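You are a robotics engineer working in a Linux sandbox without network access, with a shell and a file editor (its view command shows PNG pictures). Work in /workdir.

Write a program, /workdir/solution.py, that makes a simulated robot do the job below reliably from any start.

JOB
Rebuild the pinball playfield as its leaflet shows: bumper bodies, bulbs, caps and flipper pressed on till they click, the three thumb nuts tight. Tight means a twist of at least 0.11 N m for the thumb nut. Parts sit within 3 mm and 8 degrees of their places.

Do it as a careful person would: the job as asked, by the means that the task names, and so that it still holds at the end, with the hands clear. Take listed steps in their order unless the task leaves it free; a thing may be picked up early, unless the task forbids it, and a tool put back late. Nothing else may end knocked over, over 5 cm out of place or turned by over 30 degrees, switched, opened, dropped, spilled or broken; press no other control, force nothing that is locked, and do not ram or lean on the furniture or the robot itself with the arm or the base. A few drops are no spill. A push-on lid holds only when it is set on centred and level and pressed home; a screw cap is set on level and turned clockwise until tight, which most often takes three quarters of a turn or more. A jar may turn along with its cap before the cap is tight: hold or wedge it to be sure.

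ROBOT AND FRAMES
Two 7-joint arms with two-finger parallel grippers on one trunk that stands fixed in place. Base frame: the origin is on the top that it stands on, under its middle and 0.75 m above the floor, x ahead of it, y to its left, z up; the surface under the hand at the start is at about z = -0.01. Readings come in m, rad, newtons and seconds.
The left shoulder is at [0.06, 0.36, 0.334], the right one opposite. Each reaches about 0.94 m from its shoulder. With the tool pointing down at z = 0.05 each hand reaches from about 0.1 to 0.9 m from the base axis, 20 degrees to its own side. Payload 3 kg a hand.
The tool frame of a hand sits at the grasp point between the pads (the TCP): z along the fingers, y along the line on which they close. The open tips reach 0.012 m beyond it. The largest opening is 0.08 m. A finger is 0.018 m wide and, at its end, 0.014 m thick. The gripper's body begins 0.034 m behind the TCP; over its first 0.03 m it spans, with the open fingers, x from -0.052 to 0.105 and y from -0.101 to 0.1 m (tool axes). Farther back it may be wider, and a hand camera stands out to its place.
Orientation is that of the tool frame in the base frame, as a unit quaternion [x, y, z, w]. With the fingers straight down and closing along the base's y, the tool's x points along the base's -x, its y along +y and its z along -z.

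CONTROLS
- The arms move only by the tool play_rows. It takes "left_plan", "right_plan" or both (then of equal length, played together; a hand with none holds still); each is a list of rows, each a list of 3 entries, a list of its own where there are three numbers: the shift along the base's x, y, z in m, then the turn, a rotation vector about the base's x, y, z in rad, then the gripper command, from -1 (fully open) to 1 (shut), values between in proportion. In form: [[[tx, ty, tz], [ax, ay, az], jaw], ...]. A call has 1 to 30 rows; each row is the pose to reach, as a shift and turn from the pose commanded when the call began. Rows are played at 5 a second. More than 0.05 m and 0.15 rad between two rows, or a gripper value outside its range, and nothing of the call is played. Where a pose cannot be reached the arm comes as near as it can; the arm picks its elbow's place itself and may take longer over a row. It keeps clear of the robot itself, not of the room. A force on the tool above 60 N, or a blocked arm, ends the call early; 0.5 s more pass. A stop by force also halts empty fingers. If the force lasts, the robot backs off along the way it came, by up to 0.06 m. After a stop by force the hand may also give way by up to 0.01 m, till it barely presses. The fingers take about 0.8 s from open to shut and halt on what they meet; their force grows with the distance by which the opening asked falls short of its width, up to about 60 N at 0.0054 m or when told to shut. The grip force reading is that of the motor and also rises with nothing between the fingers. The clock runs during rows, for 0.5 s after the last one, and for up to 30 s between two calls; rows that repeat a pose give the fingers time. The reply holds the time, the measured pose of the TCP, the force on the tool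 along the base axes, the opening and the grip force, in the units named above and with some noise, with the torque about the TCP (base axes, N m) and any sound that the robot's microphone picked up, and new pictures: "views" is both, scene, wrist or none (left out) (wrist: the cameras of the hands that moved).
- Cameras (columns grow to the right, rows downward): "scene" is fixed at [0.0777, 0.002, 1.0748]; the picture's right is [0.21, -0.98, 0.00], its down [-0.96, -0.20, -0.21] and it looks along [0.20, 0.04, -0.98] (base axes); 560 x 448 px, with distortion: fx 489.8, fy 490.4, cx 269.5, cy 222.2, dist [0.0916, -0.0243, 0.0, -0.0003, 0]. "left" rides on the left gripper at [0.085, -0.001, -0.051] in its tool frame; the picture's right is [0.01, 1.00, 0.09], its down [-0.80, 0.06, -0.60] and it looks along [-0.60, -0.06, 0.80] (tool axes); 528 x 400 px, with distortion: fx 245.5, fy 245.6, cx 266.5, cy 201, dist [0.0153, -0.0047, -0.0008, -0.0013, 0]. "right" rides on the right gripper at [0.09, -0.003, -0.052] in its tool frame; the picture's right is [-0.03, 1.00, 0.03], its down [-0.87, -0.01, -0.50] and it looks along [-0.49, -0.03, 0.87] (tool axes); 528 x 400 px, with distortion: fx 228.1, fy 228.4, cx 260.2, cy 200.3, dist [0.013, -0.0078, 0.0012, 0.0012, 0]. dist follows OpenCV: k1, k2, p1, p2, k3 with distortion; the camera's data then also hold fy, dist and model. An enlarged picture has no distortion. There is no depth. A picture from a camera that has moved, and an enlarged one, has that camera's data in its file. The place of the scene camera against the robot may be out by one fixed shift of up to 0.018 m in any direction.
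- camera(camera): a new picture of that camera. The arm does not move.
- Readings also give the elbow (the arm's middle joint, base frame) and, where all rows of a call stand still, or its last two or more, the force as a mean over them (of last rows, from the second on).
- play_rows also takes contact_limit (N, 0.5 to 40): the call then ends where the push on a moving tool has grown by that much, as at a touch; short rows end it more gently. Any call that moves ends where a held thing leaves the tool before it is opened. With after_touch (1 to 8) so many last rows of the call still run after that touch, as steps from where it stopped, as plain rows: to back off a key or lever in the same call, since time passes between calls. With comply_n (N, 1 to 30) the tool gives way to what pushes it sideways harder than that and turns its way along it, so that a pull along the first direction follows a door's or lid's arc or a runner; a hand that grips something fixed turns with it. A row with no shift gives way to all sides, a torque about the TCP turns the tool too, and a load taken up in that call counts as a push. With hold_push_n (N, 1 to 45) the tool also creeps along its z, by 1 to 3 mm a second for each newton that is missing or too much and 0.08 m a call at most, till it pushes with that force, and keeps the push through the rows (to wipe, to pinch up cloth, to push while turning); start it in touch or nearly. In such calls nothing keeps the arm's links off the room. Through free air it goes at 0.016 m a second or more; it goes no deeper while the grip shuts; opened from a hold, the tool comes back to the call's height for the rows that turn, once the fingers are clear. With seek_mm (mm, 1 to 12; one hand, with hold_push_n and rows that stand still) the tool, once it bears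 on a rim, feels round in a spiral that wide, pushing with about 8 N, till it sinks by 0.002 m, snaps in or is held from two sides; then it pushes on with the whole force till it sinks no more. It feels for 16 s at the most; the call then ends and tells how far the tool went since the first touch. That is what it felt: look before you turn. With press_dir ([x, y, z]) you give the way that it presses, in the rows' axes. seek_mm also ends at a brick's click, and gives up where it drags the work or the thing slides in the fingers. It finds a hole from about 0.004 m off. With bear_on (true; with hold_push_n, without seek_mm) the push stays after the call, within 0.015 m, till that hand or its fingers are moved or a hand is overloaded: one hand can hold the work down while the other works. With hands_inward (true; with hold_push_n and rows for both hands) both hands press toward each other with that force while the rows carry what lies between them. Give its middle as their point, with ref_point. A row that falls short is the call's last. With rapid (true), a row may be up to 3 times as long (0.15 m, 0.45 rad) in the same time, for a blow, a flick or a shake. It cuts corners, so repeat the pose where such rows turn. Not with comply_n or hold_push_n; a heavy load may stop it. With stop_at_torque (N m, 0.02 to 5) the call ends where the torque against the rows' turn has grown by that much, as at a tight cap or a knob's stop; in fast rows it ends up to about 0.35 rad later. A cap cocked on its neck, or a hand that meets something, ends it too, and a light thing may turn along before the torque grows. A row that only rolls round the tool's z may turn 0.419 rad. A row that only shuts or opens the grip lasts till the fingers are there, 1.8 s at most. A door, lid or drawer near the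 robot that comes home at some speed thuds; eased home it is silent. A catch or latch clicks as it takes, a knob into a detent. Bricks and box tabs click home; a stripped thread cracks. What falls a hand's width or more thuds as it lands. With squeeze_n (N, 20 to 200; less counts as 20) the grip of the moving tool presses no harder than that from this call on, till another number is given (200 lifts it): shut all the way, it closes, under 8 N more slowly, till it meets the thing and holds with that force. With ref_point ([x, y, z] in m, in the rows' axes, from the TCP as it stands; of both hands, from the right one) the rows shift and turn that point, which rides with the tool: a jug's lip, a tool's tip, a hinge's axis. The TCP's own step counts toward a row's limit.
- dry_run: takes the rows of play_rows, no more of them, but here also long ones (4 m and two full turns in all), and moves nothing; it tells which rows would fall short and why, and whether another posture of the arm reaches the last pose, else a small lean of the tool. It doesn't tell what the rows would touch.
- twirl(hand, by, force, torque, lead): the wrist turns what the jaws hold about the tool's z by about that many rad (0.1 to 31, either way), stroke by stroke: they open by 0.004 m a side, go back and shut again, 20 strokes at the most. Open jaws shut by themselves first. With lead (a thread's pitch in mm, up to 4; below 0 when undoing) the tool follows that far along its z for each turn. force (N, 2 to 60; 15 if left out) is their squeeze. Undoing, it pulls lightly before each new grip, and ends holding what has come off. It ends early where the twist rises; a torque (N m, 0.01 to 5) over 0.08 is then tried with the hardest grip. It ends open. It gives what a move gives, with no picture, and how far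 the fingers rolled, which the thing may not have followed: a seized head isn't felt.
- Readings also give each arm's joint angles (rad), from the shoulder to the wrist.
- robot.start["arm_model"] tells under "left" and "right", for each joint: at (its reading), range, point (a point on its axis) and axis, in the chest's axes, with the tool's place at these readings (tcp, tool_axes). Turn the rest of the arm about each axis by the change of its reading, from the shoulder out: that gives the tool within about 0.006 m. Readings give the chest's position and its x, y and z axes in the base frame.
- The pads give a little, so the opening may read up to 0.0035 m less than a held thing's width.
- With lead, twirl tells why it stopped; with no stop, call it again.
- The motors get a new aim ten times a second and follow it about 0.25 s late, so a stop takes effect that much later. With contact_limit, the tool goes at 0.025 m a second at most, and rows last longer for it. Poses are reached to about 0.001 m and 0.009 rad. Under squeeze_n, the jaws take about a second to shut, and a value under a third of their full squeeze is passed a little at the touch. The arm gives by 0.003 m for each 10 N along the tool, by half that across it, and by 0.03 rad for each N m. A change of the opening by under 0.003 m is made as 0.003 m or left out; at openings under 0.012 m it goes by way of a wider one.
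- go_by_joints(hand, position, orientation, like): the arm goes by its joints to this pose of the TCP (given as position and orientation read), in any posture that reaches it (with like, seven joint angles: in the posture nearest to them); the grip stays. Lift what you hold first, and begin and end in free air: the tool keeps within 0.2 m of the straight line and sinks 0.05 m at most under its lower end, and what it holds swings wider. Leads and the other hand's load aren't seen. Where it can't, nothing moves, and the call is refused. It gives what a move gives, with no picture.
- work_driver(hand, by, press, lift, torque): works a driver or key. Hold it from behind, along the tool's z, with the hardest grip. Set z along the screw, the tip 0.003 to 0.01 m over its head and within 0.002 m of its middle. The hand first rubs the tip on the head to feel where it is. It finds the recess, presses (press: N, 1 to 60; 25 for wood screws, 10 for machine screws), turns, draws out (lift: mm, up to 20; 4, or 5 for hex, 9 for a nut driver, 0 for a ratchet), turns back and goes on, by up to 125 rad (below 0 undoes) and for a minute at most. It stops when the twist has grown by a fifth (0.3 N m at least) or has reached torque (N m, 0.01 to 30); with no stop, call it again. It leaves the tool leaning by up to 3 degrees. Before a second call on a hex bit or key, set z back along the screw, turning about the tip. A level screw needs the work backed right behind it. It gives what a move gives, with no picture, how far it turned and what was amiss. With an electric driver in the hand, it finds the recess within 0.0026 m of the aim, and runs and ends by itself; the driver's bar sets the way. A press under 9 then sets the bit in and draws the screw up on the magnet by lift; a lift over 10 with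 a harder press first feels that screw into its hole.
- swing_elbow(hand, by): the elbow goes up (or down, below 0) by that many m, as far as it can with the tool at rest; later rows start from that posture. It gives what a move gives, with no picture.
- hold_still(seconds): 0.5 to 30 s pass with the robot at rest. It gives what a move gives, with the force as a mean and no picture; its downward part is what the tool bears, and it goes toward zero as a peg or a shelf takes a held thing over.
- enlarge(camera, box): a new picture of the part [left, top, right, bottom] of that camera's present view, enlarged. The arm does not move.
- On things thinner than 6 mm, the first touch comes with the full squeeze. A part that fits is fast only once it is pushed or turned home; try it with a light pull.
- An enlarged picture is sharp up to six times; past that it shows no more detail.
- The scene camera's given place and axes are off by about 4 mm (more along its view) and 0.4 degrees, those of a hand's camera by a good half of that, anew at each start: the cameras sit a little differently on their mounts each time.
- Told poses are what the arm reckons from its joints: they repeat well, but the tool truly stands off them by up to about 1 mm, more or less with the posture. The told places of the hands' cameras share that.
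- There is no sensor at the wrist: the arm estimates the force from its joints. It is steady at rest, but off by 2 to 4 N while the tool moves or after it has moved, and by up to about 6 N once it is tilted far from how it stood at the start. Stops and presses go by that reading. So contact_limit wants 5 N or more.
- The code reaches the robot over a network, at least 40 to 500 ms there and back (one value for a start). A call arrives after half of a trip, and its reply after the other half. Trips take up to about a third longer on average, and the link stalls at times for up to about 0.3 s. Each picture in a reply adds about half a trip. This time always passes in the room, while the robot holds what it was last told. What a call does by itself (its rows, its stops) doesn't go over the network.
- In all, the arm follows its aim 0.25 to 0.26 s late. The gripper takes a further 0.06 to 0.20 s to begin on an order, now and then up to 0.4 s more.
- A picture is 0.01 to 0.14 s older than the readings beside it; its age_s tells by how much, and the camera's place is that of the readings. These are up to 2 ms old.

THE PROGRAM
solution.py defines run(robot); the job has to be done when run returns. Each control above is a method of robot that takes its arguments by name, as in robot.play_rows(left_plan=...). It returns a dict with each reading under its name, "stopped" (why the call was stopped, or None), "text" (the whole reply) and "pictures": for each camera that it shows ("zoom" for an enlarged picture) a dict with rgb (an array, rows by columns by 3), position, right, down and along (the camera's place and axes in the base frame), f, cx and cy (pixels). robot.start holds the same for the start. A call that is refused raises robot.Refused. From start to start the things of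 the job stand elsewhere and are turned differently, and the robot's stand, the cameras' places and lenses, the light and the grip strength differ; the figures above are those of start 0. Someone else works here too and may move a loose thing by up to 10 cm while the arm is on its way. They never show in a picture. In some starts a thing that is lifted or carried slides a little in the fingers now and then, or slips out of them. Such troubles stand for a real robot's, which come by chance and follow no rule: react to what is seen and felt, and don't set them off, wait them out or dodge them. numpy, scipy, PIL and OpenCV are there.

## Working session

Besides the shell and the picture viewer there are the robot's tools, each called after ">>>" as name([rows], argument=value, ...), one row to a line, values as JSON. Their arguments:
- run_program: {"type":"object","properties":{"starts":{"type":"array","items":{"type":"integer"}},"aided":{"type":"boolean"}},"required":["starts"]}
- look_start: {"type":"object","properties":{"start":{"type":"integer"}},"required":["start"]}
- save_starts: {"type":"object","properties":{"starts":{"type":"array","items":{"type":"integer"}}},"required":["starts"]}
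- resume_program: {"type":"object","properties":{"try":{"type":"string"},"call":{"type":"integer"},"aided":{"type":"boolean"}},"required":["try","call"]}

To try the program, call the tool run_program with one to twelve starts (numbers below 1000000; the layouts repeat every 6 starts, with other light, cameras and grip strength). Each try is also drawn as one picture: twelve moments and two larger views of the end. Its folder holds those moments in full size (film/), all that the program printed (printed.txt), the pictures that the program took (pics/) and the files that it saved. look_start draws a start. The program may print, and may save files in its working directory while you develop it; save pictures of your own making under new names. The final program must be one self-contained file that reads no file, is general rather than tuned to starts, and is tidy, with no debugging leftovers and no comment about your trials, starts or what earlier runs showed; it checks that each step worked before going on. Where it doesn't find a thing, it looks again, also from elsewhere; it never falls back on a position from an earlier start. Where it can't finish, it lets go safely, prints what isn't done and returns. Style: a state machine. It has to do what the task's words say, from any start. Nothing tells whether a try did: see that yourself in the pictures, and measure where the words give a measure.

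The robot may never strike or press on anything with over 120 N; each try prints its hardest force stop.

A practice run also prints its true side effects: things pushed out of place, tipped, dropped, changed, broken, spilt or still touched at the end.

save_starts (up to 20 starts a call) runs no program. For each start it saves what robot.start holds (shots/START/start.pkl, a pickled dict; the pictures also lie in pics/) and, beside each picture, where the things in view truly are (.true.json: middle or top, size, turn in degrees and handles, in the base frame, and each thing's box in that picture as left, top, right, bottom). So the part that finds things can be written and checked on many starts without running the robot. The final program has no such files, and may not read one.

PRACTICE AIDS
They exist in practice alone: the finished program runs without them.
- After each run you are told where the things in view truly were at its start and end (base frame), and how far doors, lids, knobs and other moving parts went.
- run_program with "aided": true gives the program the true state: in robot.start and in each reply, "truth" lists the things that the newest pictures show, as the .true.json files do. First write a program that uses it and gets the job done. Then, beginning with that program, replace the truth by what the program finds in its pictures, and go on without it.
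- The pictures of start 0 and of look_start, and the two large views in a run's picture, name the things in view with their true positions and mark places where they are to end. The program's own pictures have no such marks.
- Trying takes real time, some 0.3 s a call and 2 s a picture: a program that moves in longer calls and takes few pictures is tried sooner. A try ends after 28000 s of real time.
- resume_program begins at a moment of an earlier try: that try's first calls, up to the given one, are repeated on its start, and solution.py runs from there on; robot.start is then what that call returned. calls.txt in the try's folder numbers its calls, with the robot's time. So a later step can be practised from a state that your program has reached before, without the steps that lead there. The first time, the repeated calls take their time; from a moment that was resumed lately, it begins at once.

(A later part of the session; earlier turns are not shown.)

```bash
cd /workdir && wc -l src/*.py && cat src/f_plan.py
```

```text
     7 src/0_head.py
   164 src/a_geom.py
   153 src/b_kit.py
   189 src/c_vision.py
   202 src/d_arm.py
   167 src/e_scene.py
   253 src/f_plan.py
   741 src/g_job.py
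   114 src/z_debug.py
  1990 total
# ---------------------------------------------------------------------------
# Choosing a part, a hand and a grip
# ---------------------------------------------------------------------------

MOUNT, SET_DOWN, DRAG = "mount", "set down", "drag"

# Stances of the hand on a part: its pitch (above 0 the camera is raised) and its shift toward the camera
UPRIGHT = ((0, 0),)
LEANING = UPRIGHT + ((15, 0), (-15, 0), (30, 0), (-33, 0), (45, 0), (54, 0))
OFF_CENTRE = LEANING + ((15, -5), (-15, 5), (-15, 8), (-25, 4), (-25, 7), (-25, 9), (22, -8), (30, -4), (30, -7),
                        (-33, 7), (40, -7), (54, -5))
TURNING_PITCHES = (0, 18, -18, 34, -34, 44, 50, -48, 60)       # on a part that has fallen over


@dataclass
class Plan:
    cost: float
    arm: Arm
    part: Thing
    hold: np.ndarray            # the tool's pose in the part's frame
    width: float
    opening: float
    pick: np.ndarray            # the tool's pose once it has come down to take the part
    goal: np.ndarray = None     # the pose that the part is brought to
    action: str = MOUNT
    way_out: tuple = ()         # the shift that first takes the part clear of the playfield's edge

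    @property
    def load(self):
        return apply(inv(self.hold), self.part.shape.corners)


def by_cost(plans):
    return sorted((plan for plan in plans if plan.cost < np.inf), key=lambda plan: plan.cost)


def steep(pitch):
    return (pitch / 30) ** 2


class Planner:
    def __init__(self, scene, step, active, failures):
        self.scene, self.step, self.kind = scene, step, KINDS[step.name]
        self.active, self.failures = active, failures
        self._costs = {}

    def pose_cost(self, arm, tool, opening, part):
        """What it costs the arm to be at this pose, and its roll there."""
        key = arm.name, id(part), round(opening), (tool.round(2) + 0.0).tobytes()
        if key not in self._costs:
            cost = arm.strain(tool)
            if cost < np.inf:
                cost += self.scene.terrain(part).tightness(arm, tool, opening)
            self._costs[key] = cost, arm.to_polar(tool)[3]
        return self._costs[key]

    def holds(self, stances):
        """Each way to hold the part: the tool's pose in its frame, the width, and a cost."""
        for rank, grip in enumerate(self.kind.grips):
            x, y, z = self.scene.scale * np.array(grip.at)
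            for across, half, (pitch, shift) in itertools.product(grip.across, (-90, 90), stances):
                corner = max(z - 2, min(z, 1.2)) if pitch else z
                pad = 8 * np.cos(np.radians(pitch)) + 9 * abs(np.sin(np.radians(pitch)))
                hold = pose(x, y, corner + pad, across + half) @ DOWN @ pose(shift, pitch=pitch) @ pose(z=8 - TIP)
                off_axis = abs(wrap(across, 180)) / 90 if self.kind.period == 180 else 0
                yield hold, self.scene.scale * grip.width, abs(pitch) / 5 + abs(shift) + 2 * rank + off_axis

    def fallen_holds(self, shape, frame):
        """The same for a fallen part: on its waist, with the finger tips off the ground now and once it is turned."""
        up = frame[2, :3]
        level = np.degrees(np.arctan2(up[1], up[0])) + 90
        shifts = np.array(list(itertools.product(range(-10, 11), (0,), np.arange(-16, -3, 0.5))))[:, None]
        for grip in self.kind.grips:
            waist = self.scene.scale * np.linspace(*[(*grip.at[:2], z) for z in self.kind.waist], 20)
            ways = grip.across[::3]
            if up[2] > -0.9:
                ways = [level] if min(abs(wrap(across - level, 180)) for across in grip.across) < 10 else []
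            for across, half, pitch in itertools.product(ways, (-90, 90), TURNING_PITCHES):
                side = pose(*waist.mean(0), across + half)
                tool = side @ pose(pitch=np.degrees(np.arctan2(up @ side[:3, 0], up[2]))) @ DOWN @ pose(pitch=pitch)
                tips = apply(tool, shifts + [(-9, 0, TIP), (9, 0, TIP)])
                on_pad = (abs(apply(inv(tool), waist) - shifts - (0, 0, 4)) < (8.8, 1, 7.8)).all(2).mean(1)
                now, on_side = ((shape.corners @ down).max() - (tips @ down).max(1)
                                for down in (-up, side[:3, 0] * np.sign(side[:3, 0] @ tool[:3, 2])))
                later = on_side if up[2] < -0.9 else tips[..., 2].min(1)
                bites = [on_pad * (now > a) * (later > b) - norm(shifts[:, 0] + (0, 0, 4), axis=1) / 200
                         for a, b in ((0.8, -20), (0.8, 0.8), (9, 0.8), (0.8, 6))]
                for i in {bite.argmax() for bite in bites if bite.max() > 0.2}:
                    yield tool @ pose(*shifts[i, 0]), self.scene.scale * grip.width, 7 - 3 * on_pad[i] + steep(pitch)
        for half in (0, 180) if abs(up[2]) < 0.15 else ():      # or by its ends, to lay it where there is more room
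            tool = pose(*shape.centre, level - 90) @ pose(pitch=90) @ pose(yaw=90 + half) @ DOWN
            reach = apply(inv(tool), shape.corners)[:, 2].max()
            yield tool @ pose(z=reach - 1.5 - TIP), np.ptp(shape.corners[:, 2]), 12

    def doubt(self, arm, part, tool):
        """A cost for being like a plan that has failed."""
        return sum(2 + 6 * (norm(turn_between(tool, plan.pick)) < 0.5)
                   for plan in self.failures if plan.arm is arm and plan.part is part)

    def picks(self, part, frame, stances):
        holds = self.fallen_holds(part.shape, frame) if fallen(frame) else self.holds(stances)
        way_out, terrain = self.scene.way_out(part.shape, frame), self.scene.terrain(part)
        for arm, (hold, width, cost) in itertools.product(self.scene.arms, holds):
            tool, openings = frame @ hold, {min(width + 13, 80): 0, width + 6: 1.5}
            if way_out.any() and abs(way_out @ tool[:3, 1]) < 0.6 * norm(way_out):    # come down outside, and slide in
                for opening in openings:
                    openings[opening] += terrain.tightness(arm, tool, opening, hollow=True)
                slide = np.cross(tool[:3, 1], (0, 0, 1))
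                tool = pose(*(slide * (way_out @ way_out) / (slide @ way_out))) @ tool
            room, opening = min((self.pose_cost(arm, tool, opening, part)[0] + extra, opening)
                                for opening, extra in openings.items())
            x, _, z = apply(inv(hold), part.shape.points).T
            if room < np.inf and not ((abs(x) < 30) & (z < 2 - PALM)).any():
                eye = apply(pose(z=25) @ tool, arm.mount[:3, 3])
                unseen = hidden(apply(frame, part.shape.corners[::5]), eye, self.scene.blockers(part)[:3]).mean()
                swing = abs(arm.to_polar(tool)[3] - arm.to_polar(arm.tool)[3]) / 300 + 0.5 * (arm is not self.active)
                cost += room + 3 * unseen + swing + self.doubt(arm, part, tool)
                yield Plan(cost, arm, part, hold, width, opening, tool, way_out=tuple(way_out))

    def best_goal(self, plan, goals, action):
        """The plan with the best of these (pose, cost) pairs as its goal."""
        first = plan.arm.to_polar(plan.pick)[3]
        best = replace(plan, cost=np.inf)
        _, y, z = (np.array([goal[2, :3] for goal, _ in goals]).reshape(-1, 3) @ plan.hold[:3, :3]).T
        for goal, extra in itertools.compress(goals, (z < -0.25) & (abs(y) < 0.3)):
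            cost, roll = self.pose_cost(plan.arm, goal @ plan.hold, plan.width + 6, plan.part)
            cost += plan.cost + extra + abs(roll - first) / 200
            if fallen(plan.part.pose):
                cost += steep(np.degrees(np.arcsin(goal[2, :3] @ plan.hold[:3, 0])))
            if cost < best.cost:
                best = replace(plan, cost=cost, goal=goal, action=action)
        return best

    @cached_property
    def seats(self):
        return [(self.scene.on_board(self.step.seat) @ pose(yaw=yaw), 0) for yaw in range(0, 360, self.kind.period)]

    def is_seated(self, part, height):
        """Whether the part is on its seat already, or at most that high over it."""
        return any(norm(turn_between(part.pose, seat)) < 0.14 and norm((part.pose - seat)[:2, 3]) < 2.5
                   and abs((part.pose - seat)[2, 3]) < height for seat, _ in self.seats)

    def mountings(self, part, frame, stances):
        if fallen(frame) and part.name not in TRAY_SLOTS:
            return []
        stances = UPRIGHT if part.name == "nut" else stances       # a nut is turned about the tool's axis
        return by_cost(self.best_goal(pick, self.seats, MOUNT) for pick in self.picks(part, frame, stances))

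    def spots(self, part):
        spare, edge = ([self.scene.on_board((*spot, 0))[:3, 3] for spot in room] for room in (SPARE_ROOM, EDGE_ROOM))
        return spare + edge + self.scene.pick_up_places if fallen(part.pose) else spare

    def rests(self, part):
        """The poses in which the part can be stood, each with a cost of mounting it from there."""
        scene, period = self.scene, self.kind.period
        frames = scene.slots(part.name) or [part.shape.resting(spot, pose(yaw=yaw_of(scene.board.pose) + yaw))
                                            for spot in self.spots(part) for yaw in range(0, period, 45)]
        rests = []
        for frame in frames:
            if scene.terrain(part).depth(apply(frame, part.shape.points * (1, 1, 0)), 3) < 1:
                for plan in self.mountings(part, frame, UPRIGHT)[:1]:
                    rests += [(frame @ pose(yaw=turn), 5 + plan.cost / 2) for turn in range(0, 360, period)]
        return rests

    def side_rests(self, part):
        """The poses in which the part can be laid on its side, each with a cost of going on from there."""
        upright, on_head, rests = self.rests(part), part.pose[2, 2] < -0.9, []
        lies = [lie for lie in self.kind.lies if lie != ON_HEAD]
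        for spot, lie, yaw in itertools.product(self.spots(part), lies, range(0, 360, 90)):
            frame = part.shape.resting(spot, pose(yaw=yaw_of(self.scene.board.pose) + yaw), lie)
            if self.scene.terrain(part).depth(apply(frame, part.shape.points), 6) < 1:
                cost = min((plan.cost for plan in self.onward(part, frame, upright)), default=50 if on_head else None)
                rests += [(frame @ pose(yaw=turn), 10 + cost) for turn in range(0, 360, self.kind.period) if cost]
        return rests

    def set_downs(self, part, frame, rests):
        plans = (self.best_goal(pick, rests, SET_DOWN) for pick in by_cost(self.picks(part, frame, OFF_CENTRE)))
        return list(itertools.islice((plan for plan in plans if plan.cost < np.inf), 40))

    def put_aside(self, plan):
        """The plan changed to stand the held part somewhere; it leans as it is let go if the hand needs that."""
        shape, goals = plan.part.shape, []
        for (rest, cost), lean in itertools.product(self.rests(plan.part), 0.12 * np.arange(-5, 6)):
            frame = rest @ twist(np.r_[0, 0, 0, lean * plan.hold[:3, 1]], shape.centre)
            lift = apply(rest, shape.corners)[:, 2].min() - apply(frame, shape.corners)[:, 2].min()
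            goals.append((pose(z=lift) @ frame, cost + 70 * abs(lean)))
        return self.best_goal(plan, goals, SET_DOWN)

    def onward(self, part, frame, rests):
        """The plans that take the part from this pose to its seat or to one of the rests."""
        return by_cost(self.mountings(part, frame, LEANING) + self.set_downs(part, frame, rests))

    def drags(self, part):
        """Plans that slide a part that no grip reaches into the open, under the finger tips."""
        scene = self.scene
        fixed = scene.terrain(*(thing for thing in scene.things if thing.loose))
        outline = apply(part.pose, part.shape.points)
        top = apply(part.pose, (*part.shape.points[:, :2].mean(0), part.shape.top))
        for way in range(0, 360, 45):
            heading, cost = apply(pose(yaw=yaw_of(scene.board.pose) + way), (1, 0, 0)), 10
            for distance in range(15, 151, 15):
                if fixed.depth(outline + distance * heading, 1) > 5:
                    break
                cost += 0.3 + 2 * (scene.terrain(part).depth(outline + distance * heading, 1) > 5)
                goal = pose(*(distance * heading)) @ part.pose
                short = pose(*(goal[:3, 3] - 10 * heading)[:2], scene.table, yaw_of(goal))
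                later = min((plan.cost for plan in self.mountings(part, short, UPRIGHT)), default=np.inf)
                for arm, yaw in itertools.product(scene.arms, range(0, 360, 30)) if later < np.inf else ():
                    tool = pose(*top[:2], top[2] + TIP, yaw_of(scene.board.pose) + yaw) @ DOWN
                    room = max(self.pose_cost(arm, pose(*(gone * heading)) @ tool, 0, part)[0]
                               for gone in range(0, distance + 1, 15))
                    yield Plan(cost + later + room + self.doubt(arm, part, tool),
                               arm, part, inv(part.pose) @ tool, 0, 0, tool, goal, DRAG)

    def plans(self):
        """The plans worth a dry run, best first."""
        parts = self.scene.spares(self.step)
        plain = by_cost(plan for part in parts for plan in self.mountings(part, part.pose, UPRIGHT))
        yield from self.varied([plan for plan in plain if plan.cost < 4], 10)
        harder = by_cost(plan for part in parts for plan in self.onward(part, part.pose, self.rests(part)))
        yield from self.varied(harder, 50)
        for part in parts:
            if fallen(part.pose):
                yield from self.varied(by_cost(self.set_downs(part, part.pose, self.side_rests(part))), 20)
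            elif part.name not in TRAY_SLOTS:
                yield from self.varied(by_cost(self.drags(part)), 20)

    @staticmethod
    def varied(plans, most):
        """Leave out the plans that differ little from a better one."""
        kept = []
        for plan in plans:
            if len(kept) < most and not any(plan.arm is other.arm and plan.part is other.part
                                            and norm(turn_between(plan.pick, other.pick)) < 0.17 for other in kept):
                kept.append(plan)
                yield plan

    def pressing_pose(self, arm, part, opening):
        """The easiest upright pose of the tool with the finger tips on top of a part."""
        def cost(tool):
            room, roll = self.pose_cost(arm, tool, opening, part)
            return room + abs(roll - arm.to_polar(arm.tool)[3]) / 200

        top = apply(part.pose, (0, 0, part.shape.top + TIP))
        return min((pose(*top, yaw_of(arm.tool @ DOWN) + turn) @ DOWN for turn in range(0, 360, 15)), key=cost)

    def in_reach(self, plan):
        arm, above = plan.arm, self.scene.above
        start, place, lifted = above(arm.tool), plan.goal @ plan.hold, above(plan.pick, plan.load)
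        return arm.can_follow([start] + arm.arc(start, above(plan.pick), 6) + [plan.pick, lifted]
                              + arm.arc(lifted, above(place, plan.load), 6) + [place])
```

```bash
cd /workdir && cat src/d_arm.py
```

```text
# ---------------------------------------------------------------------------
# An arm with its gripper and camera
# ---------------------------------------------------------------------------

DOWN = pose(pitch=180)
TIP = 12                # from the TCP to the finger tips
PALM = 34               # and back to the gripper's body
GIVE = 0.3              # of the arm along the tool, in mm per newton
NATURAL_POSTURE = [-0.44, -0.3, 0.0, 2.4, 0.0, 1.0, -0.44]
FINGER = Shape([[rect(17.6, 14.5, z, 0, 7.25) for z in (-4, 11.5)],
                [rect(26, 10, -40, 0, 32.5), rect(17.6, 6.5, -4, 0, 11.25)]])


class Trouble(Exception):
    """A step did not work."""


def box_points(x, y, z, spacing):
    axes = [np.linspace(*span, int(np.ceil((span[1] - span[0]) / spacing)) + 1) for span in (x, y, z)]
    grid = np.stack(np.meshgrid(*axes, indexing="ij"), -1)
    shell = np.ones(grid.shape[:3], bool)
    shell[1:-1, 1:-1, :-1] = False
    return grid[shell]


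def camera_pose(picture):
    out = pose(*(1000 * np.asarray(picture["position"])))
    axes = np.array([picture["right"], picture["down"], picture["along"]]).T
    out[:3, :3] = Rotation.from_matrix(axes).as_matrix()
    return out


def line(start, goal, stride=45.0):
    """The poses of a straight move, close enough together to be played as rows."""
    six = np.r_[goal[:3, 3] - start[:3, 3], turn_between(start, goal)]
    n = int(max(norm(six[:3]) / stride, norm(six[3:]) / 0.13)) + 1
    return [twist(six * (i + 1) / n, start[:3, 3]) @ start for i in range(n)]


class Arm:
    def __init__(self, robot, name, sounds):
        self.robot, self.name, self.sounds = robot, name, sounds
        self.side = 1 if name == "left" else -1
        start = robot.start
        joints = np.array([start["arm_model"][arm]["point"][0] for arm in ("left", "right")[::self.side]])
        self.shoulder, self.other_shoulder = 1000 * (start["chest position"] + joints @ start["chest axes"])
        self.home = self.from_polar((420, 25 * self.side, 360, 20 * self.side, 0, 0, 0))
        self._read(start)
        self.set_opening(self.width)
        self.lens = start["pictures"].get(name) or robot.camera(camera=name)["pictures"][name]
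        self.mount = inv(self.tool) @ camera_pose(self.lens)
        self.correction = np.eye(4)
        self.finger_points = np.vstack([box_points((-9, 9), (0, 14.5), (-4, TIP), 3),
                                        box_points((-11, 11), (8, 23), (-17, -10), 4),
                                        box_points((-13, 13), (15, 34), (-34, -23), 4)])
        self.body_points = np.vstack([box_points((-22, 22), (-101, 101), (-48, -PALM), 5),
                                      box_points((-32, 32), (-103, 103), (-105, -48), 7),
                                      box_points((-52, -30), (-25, 25), (-85, -44), 5),
                                      apply(self.mount, box_points((-19, 19), (-12, 12), (-30, 2), 5)),
                                      box_points((30, 80), (-10, 10), (-95, -60), 7),
                                      box_points((-50, 50), (-50, 50), (-260, -105), 14)])

    # Readings and calls

    def _read(self, reply):
        self.reply = reply
        self.tool = pose(*(1000 * np.asarray(reply[f"{self.name}_position"])))
        self.tool[:3, :3] = Rotation.from_quat(reply[f"{self.name}_orientation"]).as_matrix()
        self.force = np.asarray(reply[f"{self.name}_force"])
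        self.width = 1000 * reply[f"{self.name}_grip_width"]
        self.joints = np.asarray(reply[f"{self.name}_joint angles"])
        self.stopped = reply["stopped"] or next((key for key in reply if "out of reach" in key), None)
        self.sounds += re.findall("snap|click|pop", str(reply.get("heard")))

    def call(self, control, **arguments):
        try:
            self._read(getattr(self.robot, control)(**arguments))
        except self.robot.Refused as refusal:
            raise Trouble(f"{control} was refused: {refusal}") from refusal

    def _rows(self, start, path):
        rows, last = [], np.zeros(3)
        for frame in path:
            turn = turn_between(start, frame)
            last = min((turn, turn - 2 * np.pi * unit(turn)), key=lambda way: norm(way - last))
            rows.append([((frame[:3, 3] - start[:3, 3]) / 1000).tolist(), last.tolist(), float(self.jaw)])
        return {f"{self.name}_plan": rows}

    def play(self, path, **options):
        """Follow the poses; tells whether the hand got to the end without a stop."""
        start = self.tool
        for i in range(0, len(path), 30):
            self.call("play_rows", **self._rows(start, path[i:i + 30]), **options)
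            if self.stopped:
                return False
            start = path[min(i + 29, len(path) - 1)]
        return True

    def move(self, goal, stride=45.0, **options):
        return self.play(line(self.tool, goal, stride), **options)

    def rise(self, height, stride=45.0, **options):
        return self.move(pose(z=height) @ self.tool, stride, **options)

    def turn_wrist(self, angle):
        """Roll the tool till the last joint reads this angle (rad)."""
        turn = self.side * (self.joints[6] - angle)
        self.play([self.tool @ twist((0, 0, 0, 0, 0, a)) for a in np.linspace(0, turn, int(abs(turn) / 0.14) + 2)])

    def unwind(self):
        """Go home by the joints, which brings the elbow and the wrist back to their natural posture."""
        self.rise(max(0.0, self.home[2, 3] - self.tool[2, 3]))
        self.call("go_by_joints", hand=self.name, position=(self.home[:3, 3] / 1000).tolist(),
                  orientation=Rotation.from_matrix(self.home[:3, :3]).as_quat().tolist(), like=NATURAL_POSTURE)

    def stay(self, rows, **options):
        return self.play([self.tool] * rows, **options)

    def push(self, force, lean=0.0, **options):
        """Push down. Under load the arm gives outward, which a lean toward the shoulder cancels."""
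        way = unit(np.r_[lean * unit(self.shoulder[:2] - self.tool[:2, 3]), -1])
        self.stay(8, hold_push_n=force, press_dir=way.tolist(), **options)

    def ease_off(self):
        """Take back a push, so that the hand doesn't spring forward when it opens."""
        for _ in range(3):
            if self.force[2] > 6:
                self.rise(GIVE * (self.force[2] - 4), 5.0)

    def set_opening(self, width):
        """The fingers go to this opening during the next rows."""
        self.jaw = float(np.clip(1 - width / 40, -1, 1))

    def can_follow(self, path):
        try:
            return "every row is in reach" in self.robot.dry_run(**self._rows(self.tool, path))["text"]
        except self.robot.Refused:
            return False

    # Camera

    def look(self, point, half):
        """An enlarged view that shows half mm to each side of a point."""
        local = apply(inv(self.tool @ self.mount), point)
        size, f = np.array(self.lens["rgb"].shape[1::-1]), self.lens["f"] / max(local[2], 20.0)
        reach = size * np.clip(f * half / size[1], 1 / 12, 1 / 2)
        middle = np.clip((self.lens["cx"], self.lens["cy"]) + f * local[:2], reach, size - reach)
        box = [int(round(edge)) for edge in (*(middle - reach), *(middle + reach))]
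        picture = self.robot.enlarge(camera=self.name, box=box)["pictures"]["zoom"]
        return View(picture, camera_pose(picture) @ self.correction)

    def aimed(self, point, distance, roll, tilt):
        """The tool pose that has a point in the clear part of the picture; roll is from mid-range."""
        sight = self.mount[:3, :3] @ unit(np.array([0.0, -0.3, 1.0]))
        tool = pose(*point)
        for _ in range(3):
            turned = pose(*point, yaw=self.easy_yaw(tool) + self.side * roll) @ DOWN @ pose(pitch=tilt)
            tool = turned @ pose(*(-distance * sight - self.mount[:3, 3]))
        return tool

    def fingers(self):
        return [(FINGER, self.tool @ pose(yaw=yaw) @ pose(y=self.width / 2)) for yaw in (0, 180)]

    # Reach

    def bearing(self, tool):
        x, y = tool[:2, 3] - self.shoulder[:2]
        return np.degrees(np.arctan2(y, x))

    def easy_yaw(self, tool):
        """The yaw that leaves the last joint in the middle of its range at this place."""
        return self.bearing(tool) - 45 * self.side

    def to_polar(self, tool):
        """Distance and bearing from the shoulder, height, roll from mid-range, and the tool's lean."""
        lean = unit(np.cross((0, 0, -1), tool[:3, 2])) * np.arccos(np.clip(-tool[2, 2], -1, 1))
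        upright = twist(np.r_[0, 0, 0, -lean]) @ tool @ DOWN
        return np.r_[norm(tool[:2, 3] - self.shoulder[:2]), self.bearing(tool), tool[2, 3],
                     wrap(yaw_of(upright) - self.easy_yaw(tool)), lean]

    def from_polar(self, polar):
        distance, bearing, z, roll = polar[:4]
        place = pose(*apply(pose(*self.shoulder[:2], yaw=bearing), (distance, 0, z)))
        return place @ twist(np.r_[0, 0, 0, polar[4:]]) @ pose(yaw=self.easy_yaw(place) + roll) @ DOWN

    def arc(self, start, goal, n):
        """Poses that swing round the shoulder and keep the last joint within its range."""
        return [self.from_polar(p) for p in np.linspace(self.to_polar(start), self.to_polar(goal), n + 1)[1:]]

    def strain(self, tool):
        """A cost that grows toward the limits of the arm's reach and is infinite beyond them."""
        axis = tool[:3, 2]
        out = np.r_[tool[:2, 3] - 207 * axis[:2] - self.shoulder[:2], 0]
        wrist = tool[:3, 3] - 207 * axis - 88 * unit(out - axis * (out @ axis))
        gap = wrist - self.shoulder
        folded, stretched = norm(np.r_[gap[:2], max(gap[2], 0)]), norm(gap)
        crowded = norm(apply(tool, [(0, 0, -200), (0, 0, -260)])[:, :2] - self.other_shoulder[:2], axis=1).min()
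        roll = abs(self.to_polar(tool)[3])
        excess = np.array([(280 - folded) / 58, (stretched - 630) / 75, (250 - crowded) / 70, (roll - 125) / 30])
        return np.inf if excess.max() > 1 else 4 * excess.clip(0).sum() + roll / 400
```

```bash
cd /workdir && sed -n 1,400p src/g_job.py
```

```text
# ---------------------------------------------------------------------------
# The state machine: each state is a method that returns the next state
# ---------------------------------------------------------------------------

ON_TABLE = (5, 5, 0.7, 0.5, 0.5, 8)         # spreads for fit_shape
IN_SLOT = (3, 3, 0.4, 0.5, 0.5, 0.3)
ASKEW = (5, 5, 6, 8, 8, 8)
NEAR_ZONES = ((-240, 170), (-250, -20), (-150, -190), (80, -190), (270, -110), (260, 70))
FAR_ZONES = ((0, 0), (0, 140), (-400, 150), (-400, -60), (-300, -220), (0, -260), (230, -260), (430, -120),
             (430, 100))
SURE = 0.7
TRIES = 12                  # at one step
NUT_TORQUE = 0.16           # N m
NUT_LEAD = 1.0


class Job:
    def __init__(self, robot):
        self.sounds = []            # what was heard since the part was set into its seat
        self.arms = self.left, self.right = [Arm(robot, name, self.sounds) for name in ("left", "right")]
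        self.arm = None             # the arm at work; the other one is parked
        self.scene = None
        self.steps = list(LEAFLET_STEPS)
        self.tries = 0
        self.plan = None
        self.failures = []          # the plans that have failed at this step
        self.in_hand = None         # the held part's pose in the tool frame
        self.lost = []              # the parts that are no longer where they were
        self.sights = []            # the points looked at from above, each with the direction to the camera
        self.goal = None            # where the held part is to go, as seen from close by

    @property
    def step(self):
        return self.steps[0]

    @property
    def kind(self):
        return KINDS[self.step.name]

    @property
    def clicked(self):
        """A click says that the part is home, a pop that it has come off again."""
        return bool(self.sounds) and self.sounds[-1] != "pop"

    def run(self):
        state = self.find_playfield
        while state:
            try:
                state = state()
            except Trouble as trouble:
                print(f"{state.__name__}: {trouble}")
                self.tries += 1
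                if state == self.finish:
                    state = self.report
                else:
                    state = self.recover if self.tries < TRIES + 3 else self.finish

    # Moving about

    def travel(self, goal):
        arm = self.arm
        if self.scene is None:
            knots = [arm.tool] + arm.arc(arm.tool, goal, 8)
            path = [frame for a, b in zip(knots, knots[1:]) for frame in line(a, b)]
        elif self.in_hand is None:
            path = self.scene.route(arm, goal)
        else:
            path = self.scene.route(arm, goal, self.plan.part, apply(self.in_hand, self.plan.part.shape.corners))
        arm.play(path)
        self.check_grip()
        if norm(arm.tool[:3, 3] - goal[:3, 3]) > 15 or norm(turn_between(arm.tool, goal)) > 0.1:
            raise Trouble(f"the {arm.name} hand did not arrive ({arm.stopped})")

    def park(self):
        self.travel(self.arm.home)
        if abs(self.arm.joints[2]) > 0.6:
            self.arm.unwind()

    def use(self, arm):
        if self.arm not in (None, arm):
            self.park()
        self.arm = arm

    def view_from_above(self, point, distance, again=False):
        """Bring a camera over a point; with again, from another side than last time. Tells whether it could."""
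        last = [way for spot, way in self.sights if again and norm(spot - point) < 40][-1:]
        options = []
        for arm, roll, tilt in itertools.product(self.arms, range(-135, 136, 45), (12, -15)):
            tool = arm.aimed(point, distance, roll, tilt)
            way = unit(apply(tool, arm.mount[:3, 3]) - point)
            if tool[2, 3] > self.scene.cruise + TIP:
                cost = arm.strain(tool) + 3 * self.scene.terrain().tightness(arm, pose(z=-15) @ tool, 80)
                cost += abs(arm.side * roll - arm.to_polar(arm.tool)[3]) / 100 + 2 * (arm is not self.arm) + (tilt < 0)
                options.append((cost + sum(15 * max(0, 0.6 - norm(way - other)) for other in last), arm, tool, way))
        for cost, arm, tool, way in sorted(options, key=lambda option: option[0])[:6]:
            if cost < np.inf:
                self.use(arm)
                if arm.can_follow(arm.arc(self.scene.above(arm.tool), tool, 6)):
                    arm.set_opening(80)
                    self.travel(tool)
                    self.sights.append((point, way))
                    return True
        return False

    # Finding things

    def best_fit(self, shape, view, guesses, reach, spread, but=None, least=0.7, **options):
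        blockers = self.arm.fingers() + (self.scene.blockers(but) if self.scene else [])
        starts = search_shape(shape, view, guesses, reach, blockers if reach < 10 else (), **options)
        fits = [fit_shape(shape, [view], start, spread, max(1.5, shape.radius / 20), blockers, least=least)
                for start in starts]
        return max(fits, key=lambda fit: fit.support, default=Fit(guesses[0]))

    def find_playfield(self):
        for self.arm in self.arms:
            self.arm.move(pose(min(0, 470 - self.arm.tool[0, 3]), 0, max(0, 380 - self.arm.tool[2, 3])) @ self.arm.tool)
        self.arm = self.left
        shape = Shape(*playfield())
        for arm, x, y in ((self.right, 400, 20), (self.right, 400, -160), (self.left, 400, 180), (self.left, 500, 0)):
            self.use(arm)
            self.travel(arm.aimed((x, y, 30), 400, 75, 5))
            view = arm.look((x, y, 30), 230)
            guesses = [pose(x, y, z, yaw) for z in (5, 30, 55) for yaw in range(0, 360, 5)]
            fit = self.best_fit(shape, view, guesses, 140, (10, 10, 30, 0.5, 0.5, 5))
            if fit.support > 0.6:
                self.scene = Scene(fit.pose, 1.0, self.arms)
                return self.measure_playfield
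        raise Trouble("the playfield is not in sight")

    def measure_playfield(self):
        """One picture can't tell size from distance: a second one from elsewhere does."""
        arm, board = self.arm, self.scene.board
        eye = apply(arm.tool, arm.mount[:3, 3])
        self.travel(arm.aimed(board.pose[:3, 3], 340, 75, -20))
        view = arm.look(board.pose[:3, 3], 150)
        options = []
        for scale in np.arange(0.85, 1.16, 0.03):
            guess = pose(*((scale - 1) * (board.pose[:3, 3] - eye))) @ board.pose
            fit = fit_shape(Shape(*playfield(), scale), [view], guess, (3, 3, 3, 0.5, 0.5, 0.5), 6, arm.fingers())
            options.append((fit.support - norm(fit.pose[:3, 3] - guess[:3, 3]) / 20, scale, fit))
        _, scale, fit = max(options, key=lambda option: option[0])
        if fit.support < 0.6:
            raise Trouble("the playfield was not seen a second time")
        self.scene = Scene(pose(*fit.pose[:3, 3], yaw_of(fit.pose)), scale, self.arms)
        return self.calibrate

    def calibrate(self):
        """Solve for both cameras' mounts and the playfield's pose and size, from views all round it."""
        scene, board = self.scene, self.scene.board
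        corners = scene.scale * rect(200, 160, 0)
        seen = []
        for arm in (self.arm, *(other for other in self.arms if other is not self.arm)):
            self.use(arm)
            for distance, roll, tilt in ((260, 130, -25), (200, 70, 0), (350, 10, 15), (250, -40, -25), (220, -110, 5)):
                tool = arm.aimed(board.pose[:3, 3], distance, roll, tilt)
                if arm.strain(tool) + scene.terrain().tightness(arm, pose(z=-15) @ tool, 80) > 8:
                    continue
                self.travel(tool)
                view = arm.look(board.pose[:3, 3], 125)
                fit = fit_shape(board.shape, [view], board.pose, (9, 9, 9, 2, 2, 2), 9, arm.fingers())
                fit = fit_shape(board.shape, [view], fit.pose, (9, 9, 9, 2, 2, 2), 2, arm.fingers())
                if fit.support > 0.6:
                    seen.append((arm, camera_pose(view.picture), apply(inv(view.camera) @ fit.pose, corners)))

        def unpack(x):
            mounts = {arm: twist(six * (1, 1, 1, 1e-3, 1e-3, 1e-3)) for arm, six in zip(self.arms, (x[5:11], x[11:]))}
            return pose(*x[:3]) @ board.pose @ pose(yaw=x[3]), 1 + x[4] / 100, mounts

        def misfit(x):
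            frame, size, mounts = unpack(x)
            gaps = [apply(camera @ mounts[arm], size * local) - apply(frame, size * corners)
                    for arm, camera, local in seen]
            return np.r_[np.ravel(gaps), x[5:] / 10]

        if any(sum(arm is other for other, _, _ in seen) < 3 for arm in self.arms):
            raise Trouble("too few views of the playfield to calibrate the cameras")
        solution = least_squares(misfit, np.zeros(17), loss="soft_l1", f_scale=0.5)
        frame, size, mounts = unpack(solution.x)
        for arm in self.arms:
            arm.correction = mounts[arm]
        self.scene = Scene(frame, scene.scale * size, self.arms)
        return self.find_leaflet

    def find_leaflet(self):
        scene, arm = self.scene, self.arm
        behind = scene.on_board((-50, 190, -BOARD_HEIGHT))
        guesses = [behind @ pose(yaw=yaw) for yaw in (0, -6, 6)]
        shapes = [Shape(LEAFLET, (), size) for size in np.arange(0.91, 1.16, 0.03)]
        for roll in (90, 60, 120):
            self.travel(arm.aimed(behind[:3, 3], 450, roll, -20))
            view = arm.look(behind[:3, 3], 1000)
            fits = {shape: self.best_fit(shape, view, guesses, 140, (30, 30, 1, 0.3, 0.3, 2)) for shape in shapes}
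            shape, fit = max(fits.items(), key=lambda item: item[1].support)
            if fit.support > 0.55:
                scene.things.append(Thing("leaflet", shape, fit.pose))
                return self.find_tray
        raise Trouble("the leaflet, which the hands have to keep clear of, was not found")

    def find_tray(self):
        scene = self.scene
        shape = Shape(TRAY, (), scene.scale)
        for again, zone in itertools.product((False, True), NEAR_ZONES[::-1]):
            spot = scene.on_board((*zone, -BOARD_HEIGHT))
            if self.view_from_above(spot[:3, 3], 340, again):
                guesses = [spot @ pose(yaw=yaw) for yaw in range(0, 360, 5)]
                view = self.arm.look(spot[:3, 3], 170)
                fit = self.best_fit(shape, view, guesses, 90, (10, 10, 0.3, 0.1, 0.1, 5), detail=55, keep=8)
                if fit.support > 0.4:
                    scene.things.append(Thing("tray", shape, pose(*fit.pose[:2, 3], scene.table, yaw_of(fit.pose))))
                    self.look_in_tray()
                    return self.survey
        raise Trouble("the tray was not found")

    def look_in_tray(self):
        scene = self.scene
        for name, colour in scene.missing():
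            for frame in scene.slots(name):
                if all(norm(thing.pose[:3, 3] - frame[:3, 3]) > 10 for thing in scene.named(name)):
                    part = Thing(name, scene.shapes[name], frame, colour, loose=True)
                    view = self.close_look(part, 9)
                    fit = self.best_fit(part.shape, view, [frame], 5, IN_SLOT, least=0.4)
                    if fit.support > 0.55:
                        self.note(replace(part, pose=fit.pose), view)

    def close_look(self, part, margin):
        return self.arm.look(part.centre, 1.2 * part.shape.radius + margin)

    def note(self, part, view):
        """Add a part to the scene, if it has its colour and is not known yet; tells whether it was added."""
        scene = self.scene
        new = all(norm(part.centre - other.centre) > 8 for other in scene.named(part.name))
        if new and colour_share(view, part.shape, part.pose, part.colour) > 0.15:
            scene.things.append(part)
            part.pose = scene.settled(part, view.eye)
        return part in scene.things

    def likely_spots(self, view, point, name, colour):
        """The places on the table round a point where the colours hint at such a part."""
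        scene, shape = self.scene, self.scene.shapes[name]
        radius = min(shape.radius, 25) * view.pixels_per_mm(point)
        pixels = likely_pixels(view, colour, radius, self.arm.fingers() + scene.blockers())[:8]
        for spot in (view.on_level(pixel, scene.table + max(0.7 * shape.top, 12)) for pixel in pixels):
            if norm(spot - point) < 230 and not hidden(spot[None], view.eye, scene.blockers())[0]:
                yield np.r_[spot[:2], scene.table]

    def identify(self, names, colour, spot):
        """Look closely at a spot, and note which of these parts stands there."""
        scene = self.scene
        parts = [Thing(name, scene.shapes[name], pose(*spot), colour, loose=True) for name in names]
        largest = max(parts, key=lambda part: part.shape.radius)
        reach = min(8 + 0.8 * largest.shape.radius, 32)
        view, fits = self.close_look(largest, 0.7 * reach + 4), {}
        for part in parts:
            guesses, spread = scene.lying_poses(part.name, [spot]), ON_TABLE
            if part.name == "shield":       # it lies on its stand, or half on it
                guesses += [pose(z=10) @ guess for guess in guesses] + scene.lying_poses(part.name, [spot], lean=10)
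                spread = ASKEW
            fits[part] = self.best_fit(part.shape, view, guesses, reach, spread)
        part, fit = max(fits.items(), key=lambda item: item[1].support)
        part.pose = fit.pose
        if fit.support > SURE and self.note(part, view):
            scene.pick_up_places.append(np.r_[part.centre[:2], scene.table])

    def look_over(self, point):
        """Search the table round a point for the parts that are missing."""
        def names(colour):
            return [name for name, other in self.scene.missing() if other == colour]

        view = self.arm.look(point, 160)
        for colour in dict.fromkeys(colour for _, colour in self.scene.missing()):
            for spot in self.likely_spots(view, point, names(colour)[0], colour):
                if names(colour):
                    self.identify(names(colour), colour, spot)

    def see_again(self, part, prior):
        """Measure a known part once more; tells whether it is still there, for all that can be seen."""
        askew = part.name == "shield"
        spread = (3, 3, 3, 4, 4, 5) if askew else (3, 3, 0.4, 0.5, 0.5, self.yaw_spread(part, 5))
        view = self.close_look(part, 8)
        fit = self.best_fit(part.shape, view, [prior], 5, spread, part, least=0.4)
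        if fit.support > 0.45:
            part.pose = fit.pose
            if askew:
                part.pose = self.scene.settled(part, view.eye)
            return True
        in_sight = view.outline(part.shape, prior, self.arm.fingers() + self.scene.blockers(part))[0]
        return len(in_sight) < 0.4 * len(part.shape.visible(prior, view.eye))

    @staticmethod
    def yaw_spread(part, spread):
        """From above, nothing shows how a round part that stands on end is turned."""
        is_round = KINDS[part.name].period == ROUND or (part.name == "ring" and not fallen(part.pose))
        return 0.01 if is_round and abs(part.pose[2, 2]) > 0.99 else spread

    def search(self, zones, wanted, look, again=False):
        spots = [self.scene.on_board((*zone, -BOARD_HEIGHT))[:3, 3] for zone in zones]
        while spots and wanted():
            spots.sort(key=lambda spot: -norm(spot[:2] - self.arm.tool[:2, 3]))
            spot = spots.pop()
            if self.view_from_above(spot, 330, again):
                look(spot)

    def survey(self):
        self.search(NEAR_ZONES, self.scene.missing, self.look_over)
        return self.choose

    def find_part(self):
        """Look for the step's part from other sides and farther out, and at last for one that has fallen over."""
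        def wanted():
            return not self.scene.spares(self.step)

        for again in (False, True):
            if wanted() and self.step.name in TRAY_SLOTS:
                if self.view_from_above(self.scene.named("tray")[0].centre, 300, again):
                    self.look_in_tray()
            self.search(NEAR_ZONES, wanted, self.look_over, True)
            self.search(FAR_ZONES, wanted, self.look_over, again)
        part = Thing(self.step.name, self.scene.shapes[self.step.name], pose(), self.step.colour, loose=True)
        self.search(NEAR_ZONES + FAR_ZONES, wanted, lambda spot: self.comb(part, spot, 0, []))
        if wanted():
            print(f"no {self.step.colour} {self.step.name} was found")
            return self.finish
        return self.choose

    # Finding a part that has fallen or was moved: it may lie any way up, and on anything

    def find_lost_part(self):
        part, dismissed = self.lost.pop(0), []
        spot = np.r_[part.centre[:2], self.scene.table]
        for again in (False, True, True):
            if self.view_from_above(spot, 330, again) and self.comb(part, spot, 130, dismissed):
                break
        return self.choose

    def comb(self, part, point, radius, dismissed):
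        """Try the likely spots and a grid round a point, then inspect the best; tells whether the part was found."""
        shifts = sorted(itertools.product(range(-160, 161, 40), repeat=2), key=norm)
        grid = [point + (*shift, 0) for shift in shifts if norm(shift) < radius]
        likely = self.likely_spots(self.arm.look(point, 200), point, part.name, part.colour)
        leads = []
        for spot in [*grid[:1], *likely, *grid[1:]]:
            support, lead = self.glance(part, spot)
            if support > 0.3 and all(norm(lead.centre - place) > 15 for place in dismissed):
                leads.append((support, lead))
                if support > 0.77:
                    break
        for _ in range(3):
            if leads:
                best = max(leads, key=lambda lead: lead[0])[1]
                if self.inspect(best):
                    return True
                dismissed.append(best.centre)
                leads = [lead for lead in leads if norm(lead[1].centre - best.centre) > 15]
        return False

    def glance(self, part, spot):
        """How well the part fits what lies near a spot, and the part as it would lie there."""
        scene, points, lies = self.scene, self.scene.supports(spot), (ON_FOOT, *KINDS[part.name].lies)
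        guesses = [frame for lie in lies for frame in scene.lying_poses(part.name, points, lie)]
        view = self.close_look(replace(part, pose=guesses[0]), 30)
        fit = self.best_fit(part.shape, view, guesses + scene.guided_poses(part.name, spot), 25, ASKEW, keep=6)
        coloured = colour_share(view, part.shape, fit.pose, part.colour) > 0.15
        return fit.support * coloured, replace(part, pose=fit.pose)

    def inspect(self, part):
        """Look from two sides, which tells whether the part is there, how it lies and how high."""
        scene, shape, points = self.scene, part.shape, self.scene.supports(part.centre)
        groups = [(scene.lying_poses(part.name, points, lie, lean), ASKEW if lean else ON_TABLE)
                  for lie in (ON_FOOT, *KINDS[part.name].lies) for lean in (0, 20)]
        groups += [(scene.guided_poses(part.name, part.centre), IN_SLOT), ([part.pose], ASKEW)]
        if not self.view_from_above(part.centre, 240):
            return False
        first = self.close_look(part, 25)
        guesses = [(self.best_fit(shape, first, frames, 20, spread), spread) for frames, spread in groups if frames]
        guesses.sort(key=lambda guess: -guess[0].support)
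        if guesses[0][0].support < 0.5 or not self.view_from_above(part.centre, 240, again=True):
            return False
        second, blockers = self.close_look(replace(part, pose=guesses[0][0].pose), 25), scene.blockers()
        fits = []
        for guess, spread in guesses[:6]:
            ray = unit(apply(guess.pose, shape.centre) - first.eye)
            along_ray = [pose(*(shift * ray)) @ guess.pose for shift in range(-36, 37, 2)]
            start = self.best_fit(shape, second, along_ray, 0.5, spread)
            frame = fit_shape(shape, [first, second], start.pose, (5, 5, 8, *spread[3:]), 2, blockers).pose
            support = np.mean([fit_shape(shape, [view], frame, (0.5,) * 6, 1, blockers, least=0.6).support
                               for view in (first, second)])
            fits.append(Fit(frame, support - 0.07 * (spread is ASKEW) - 0.02 * fallen(frame)))
        fit = max(fits, key=lambda fit: fit.support)
        return fit.support > 0.55 and self.note(replace(part, pose=fit.pose), first)

    def lose(self, part):
        if part in self.scene.things:
            self.scene.things.remove(part)
            self.lost.append(part)

    # Taking a part

    def planner(self):
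        return Planner(self.scene, self.step, self.arm, self.failures)
```

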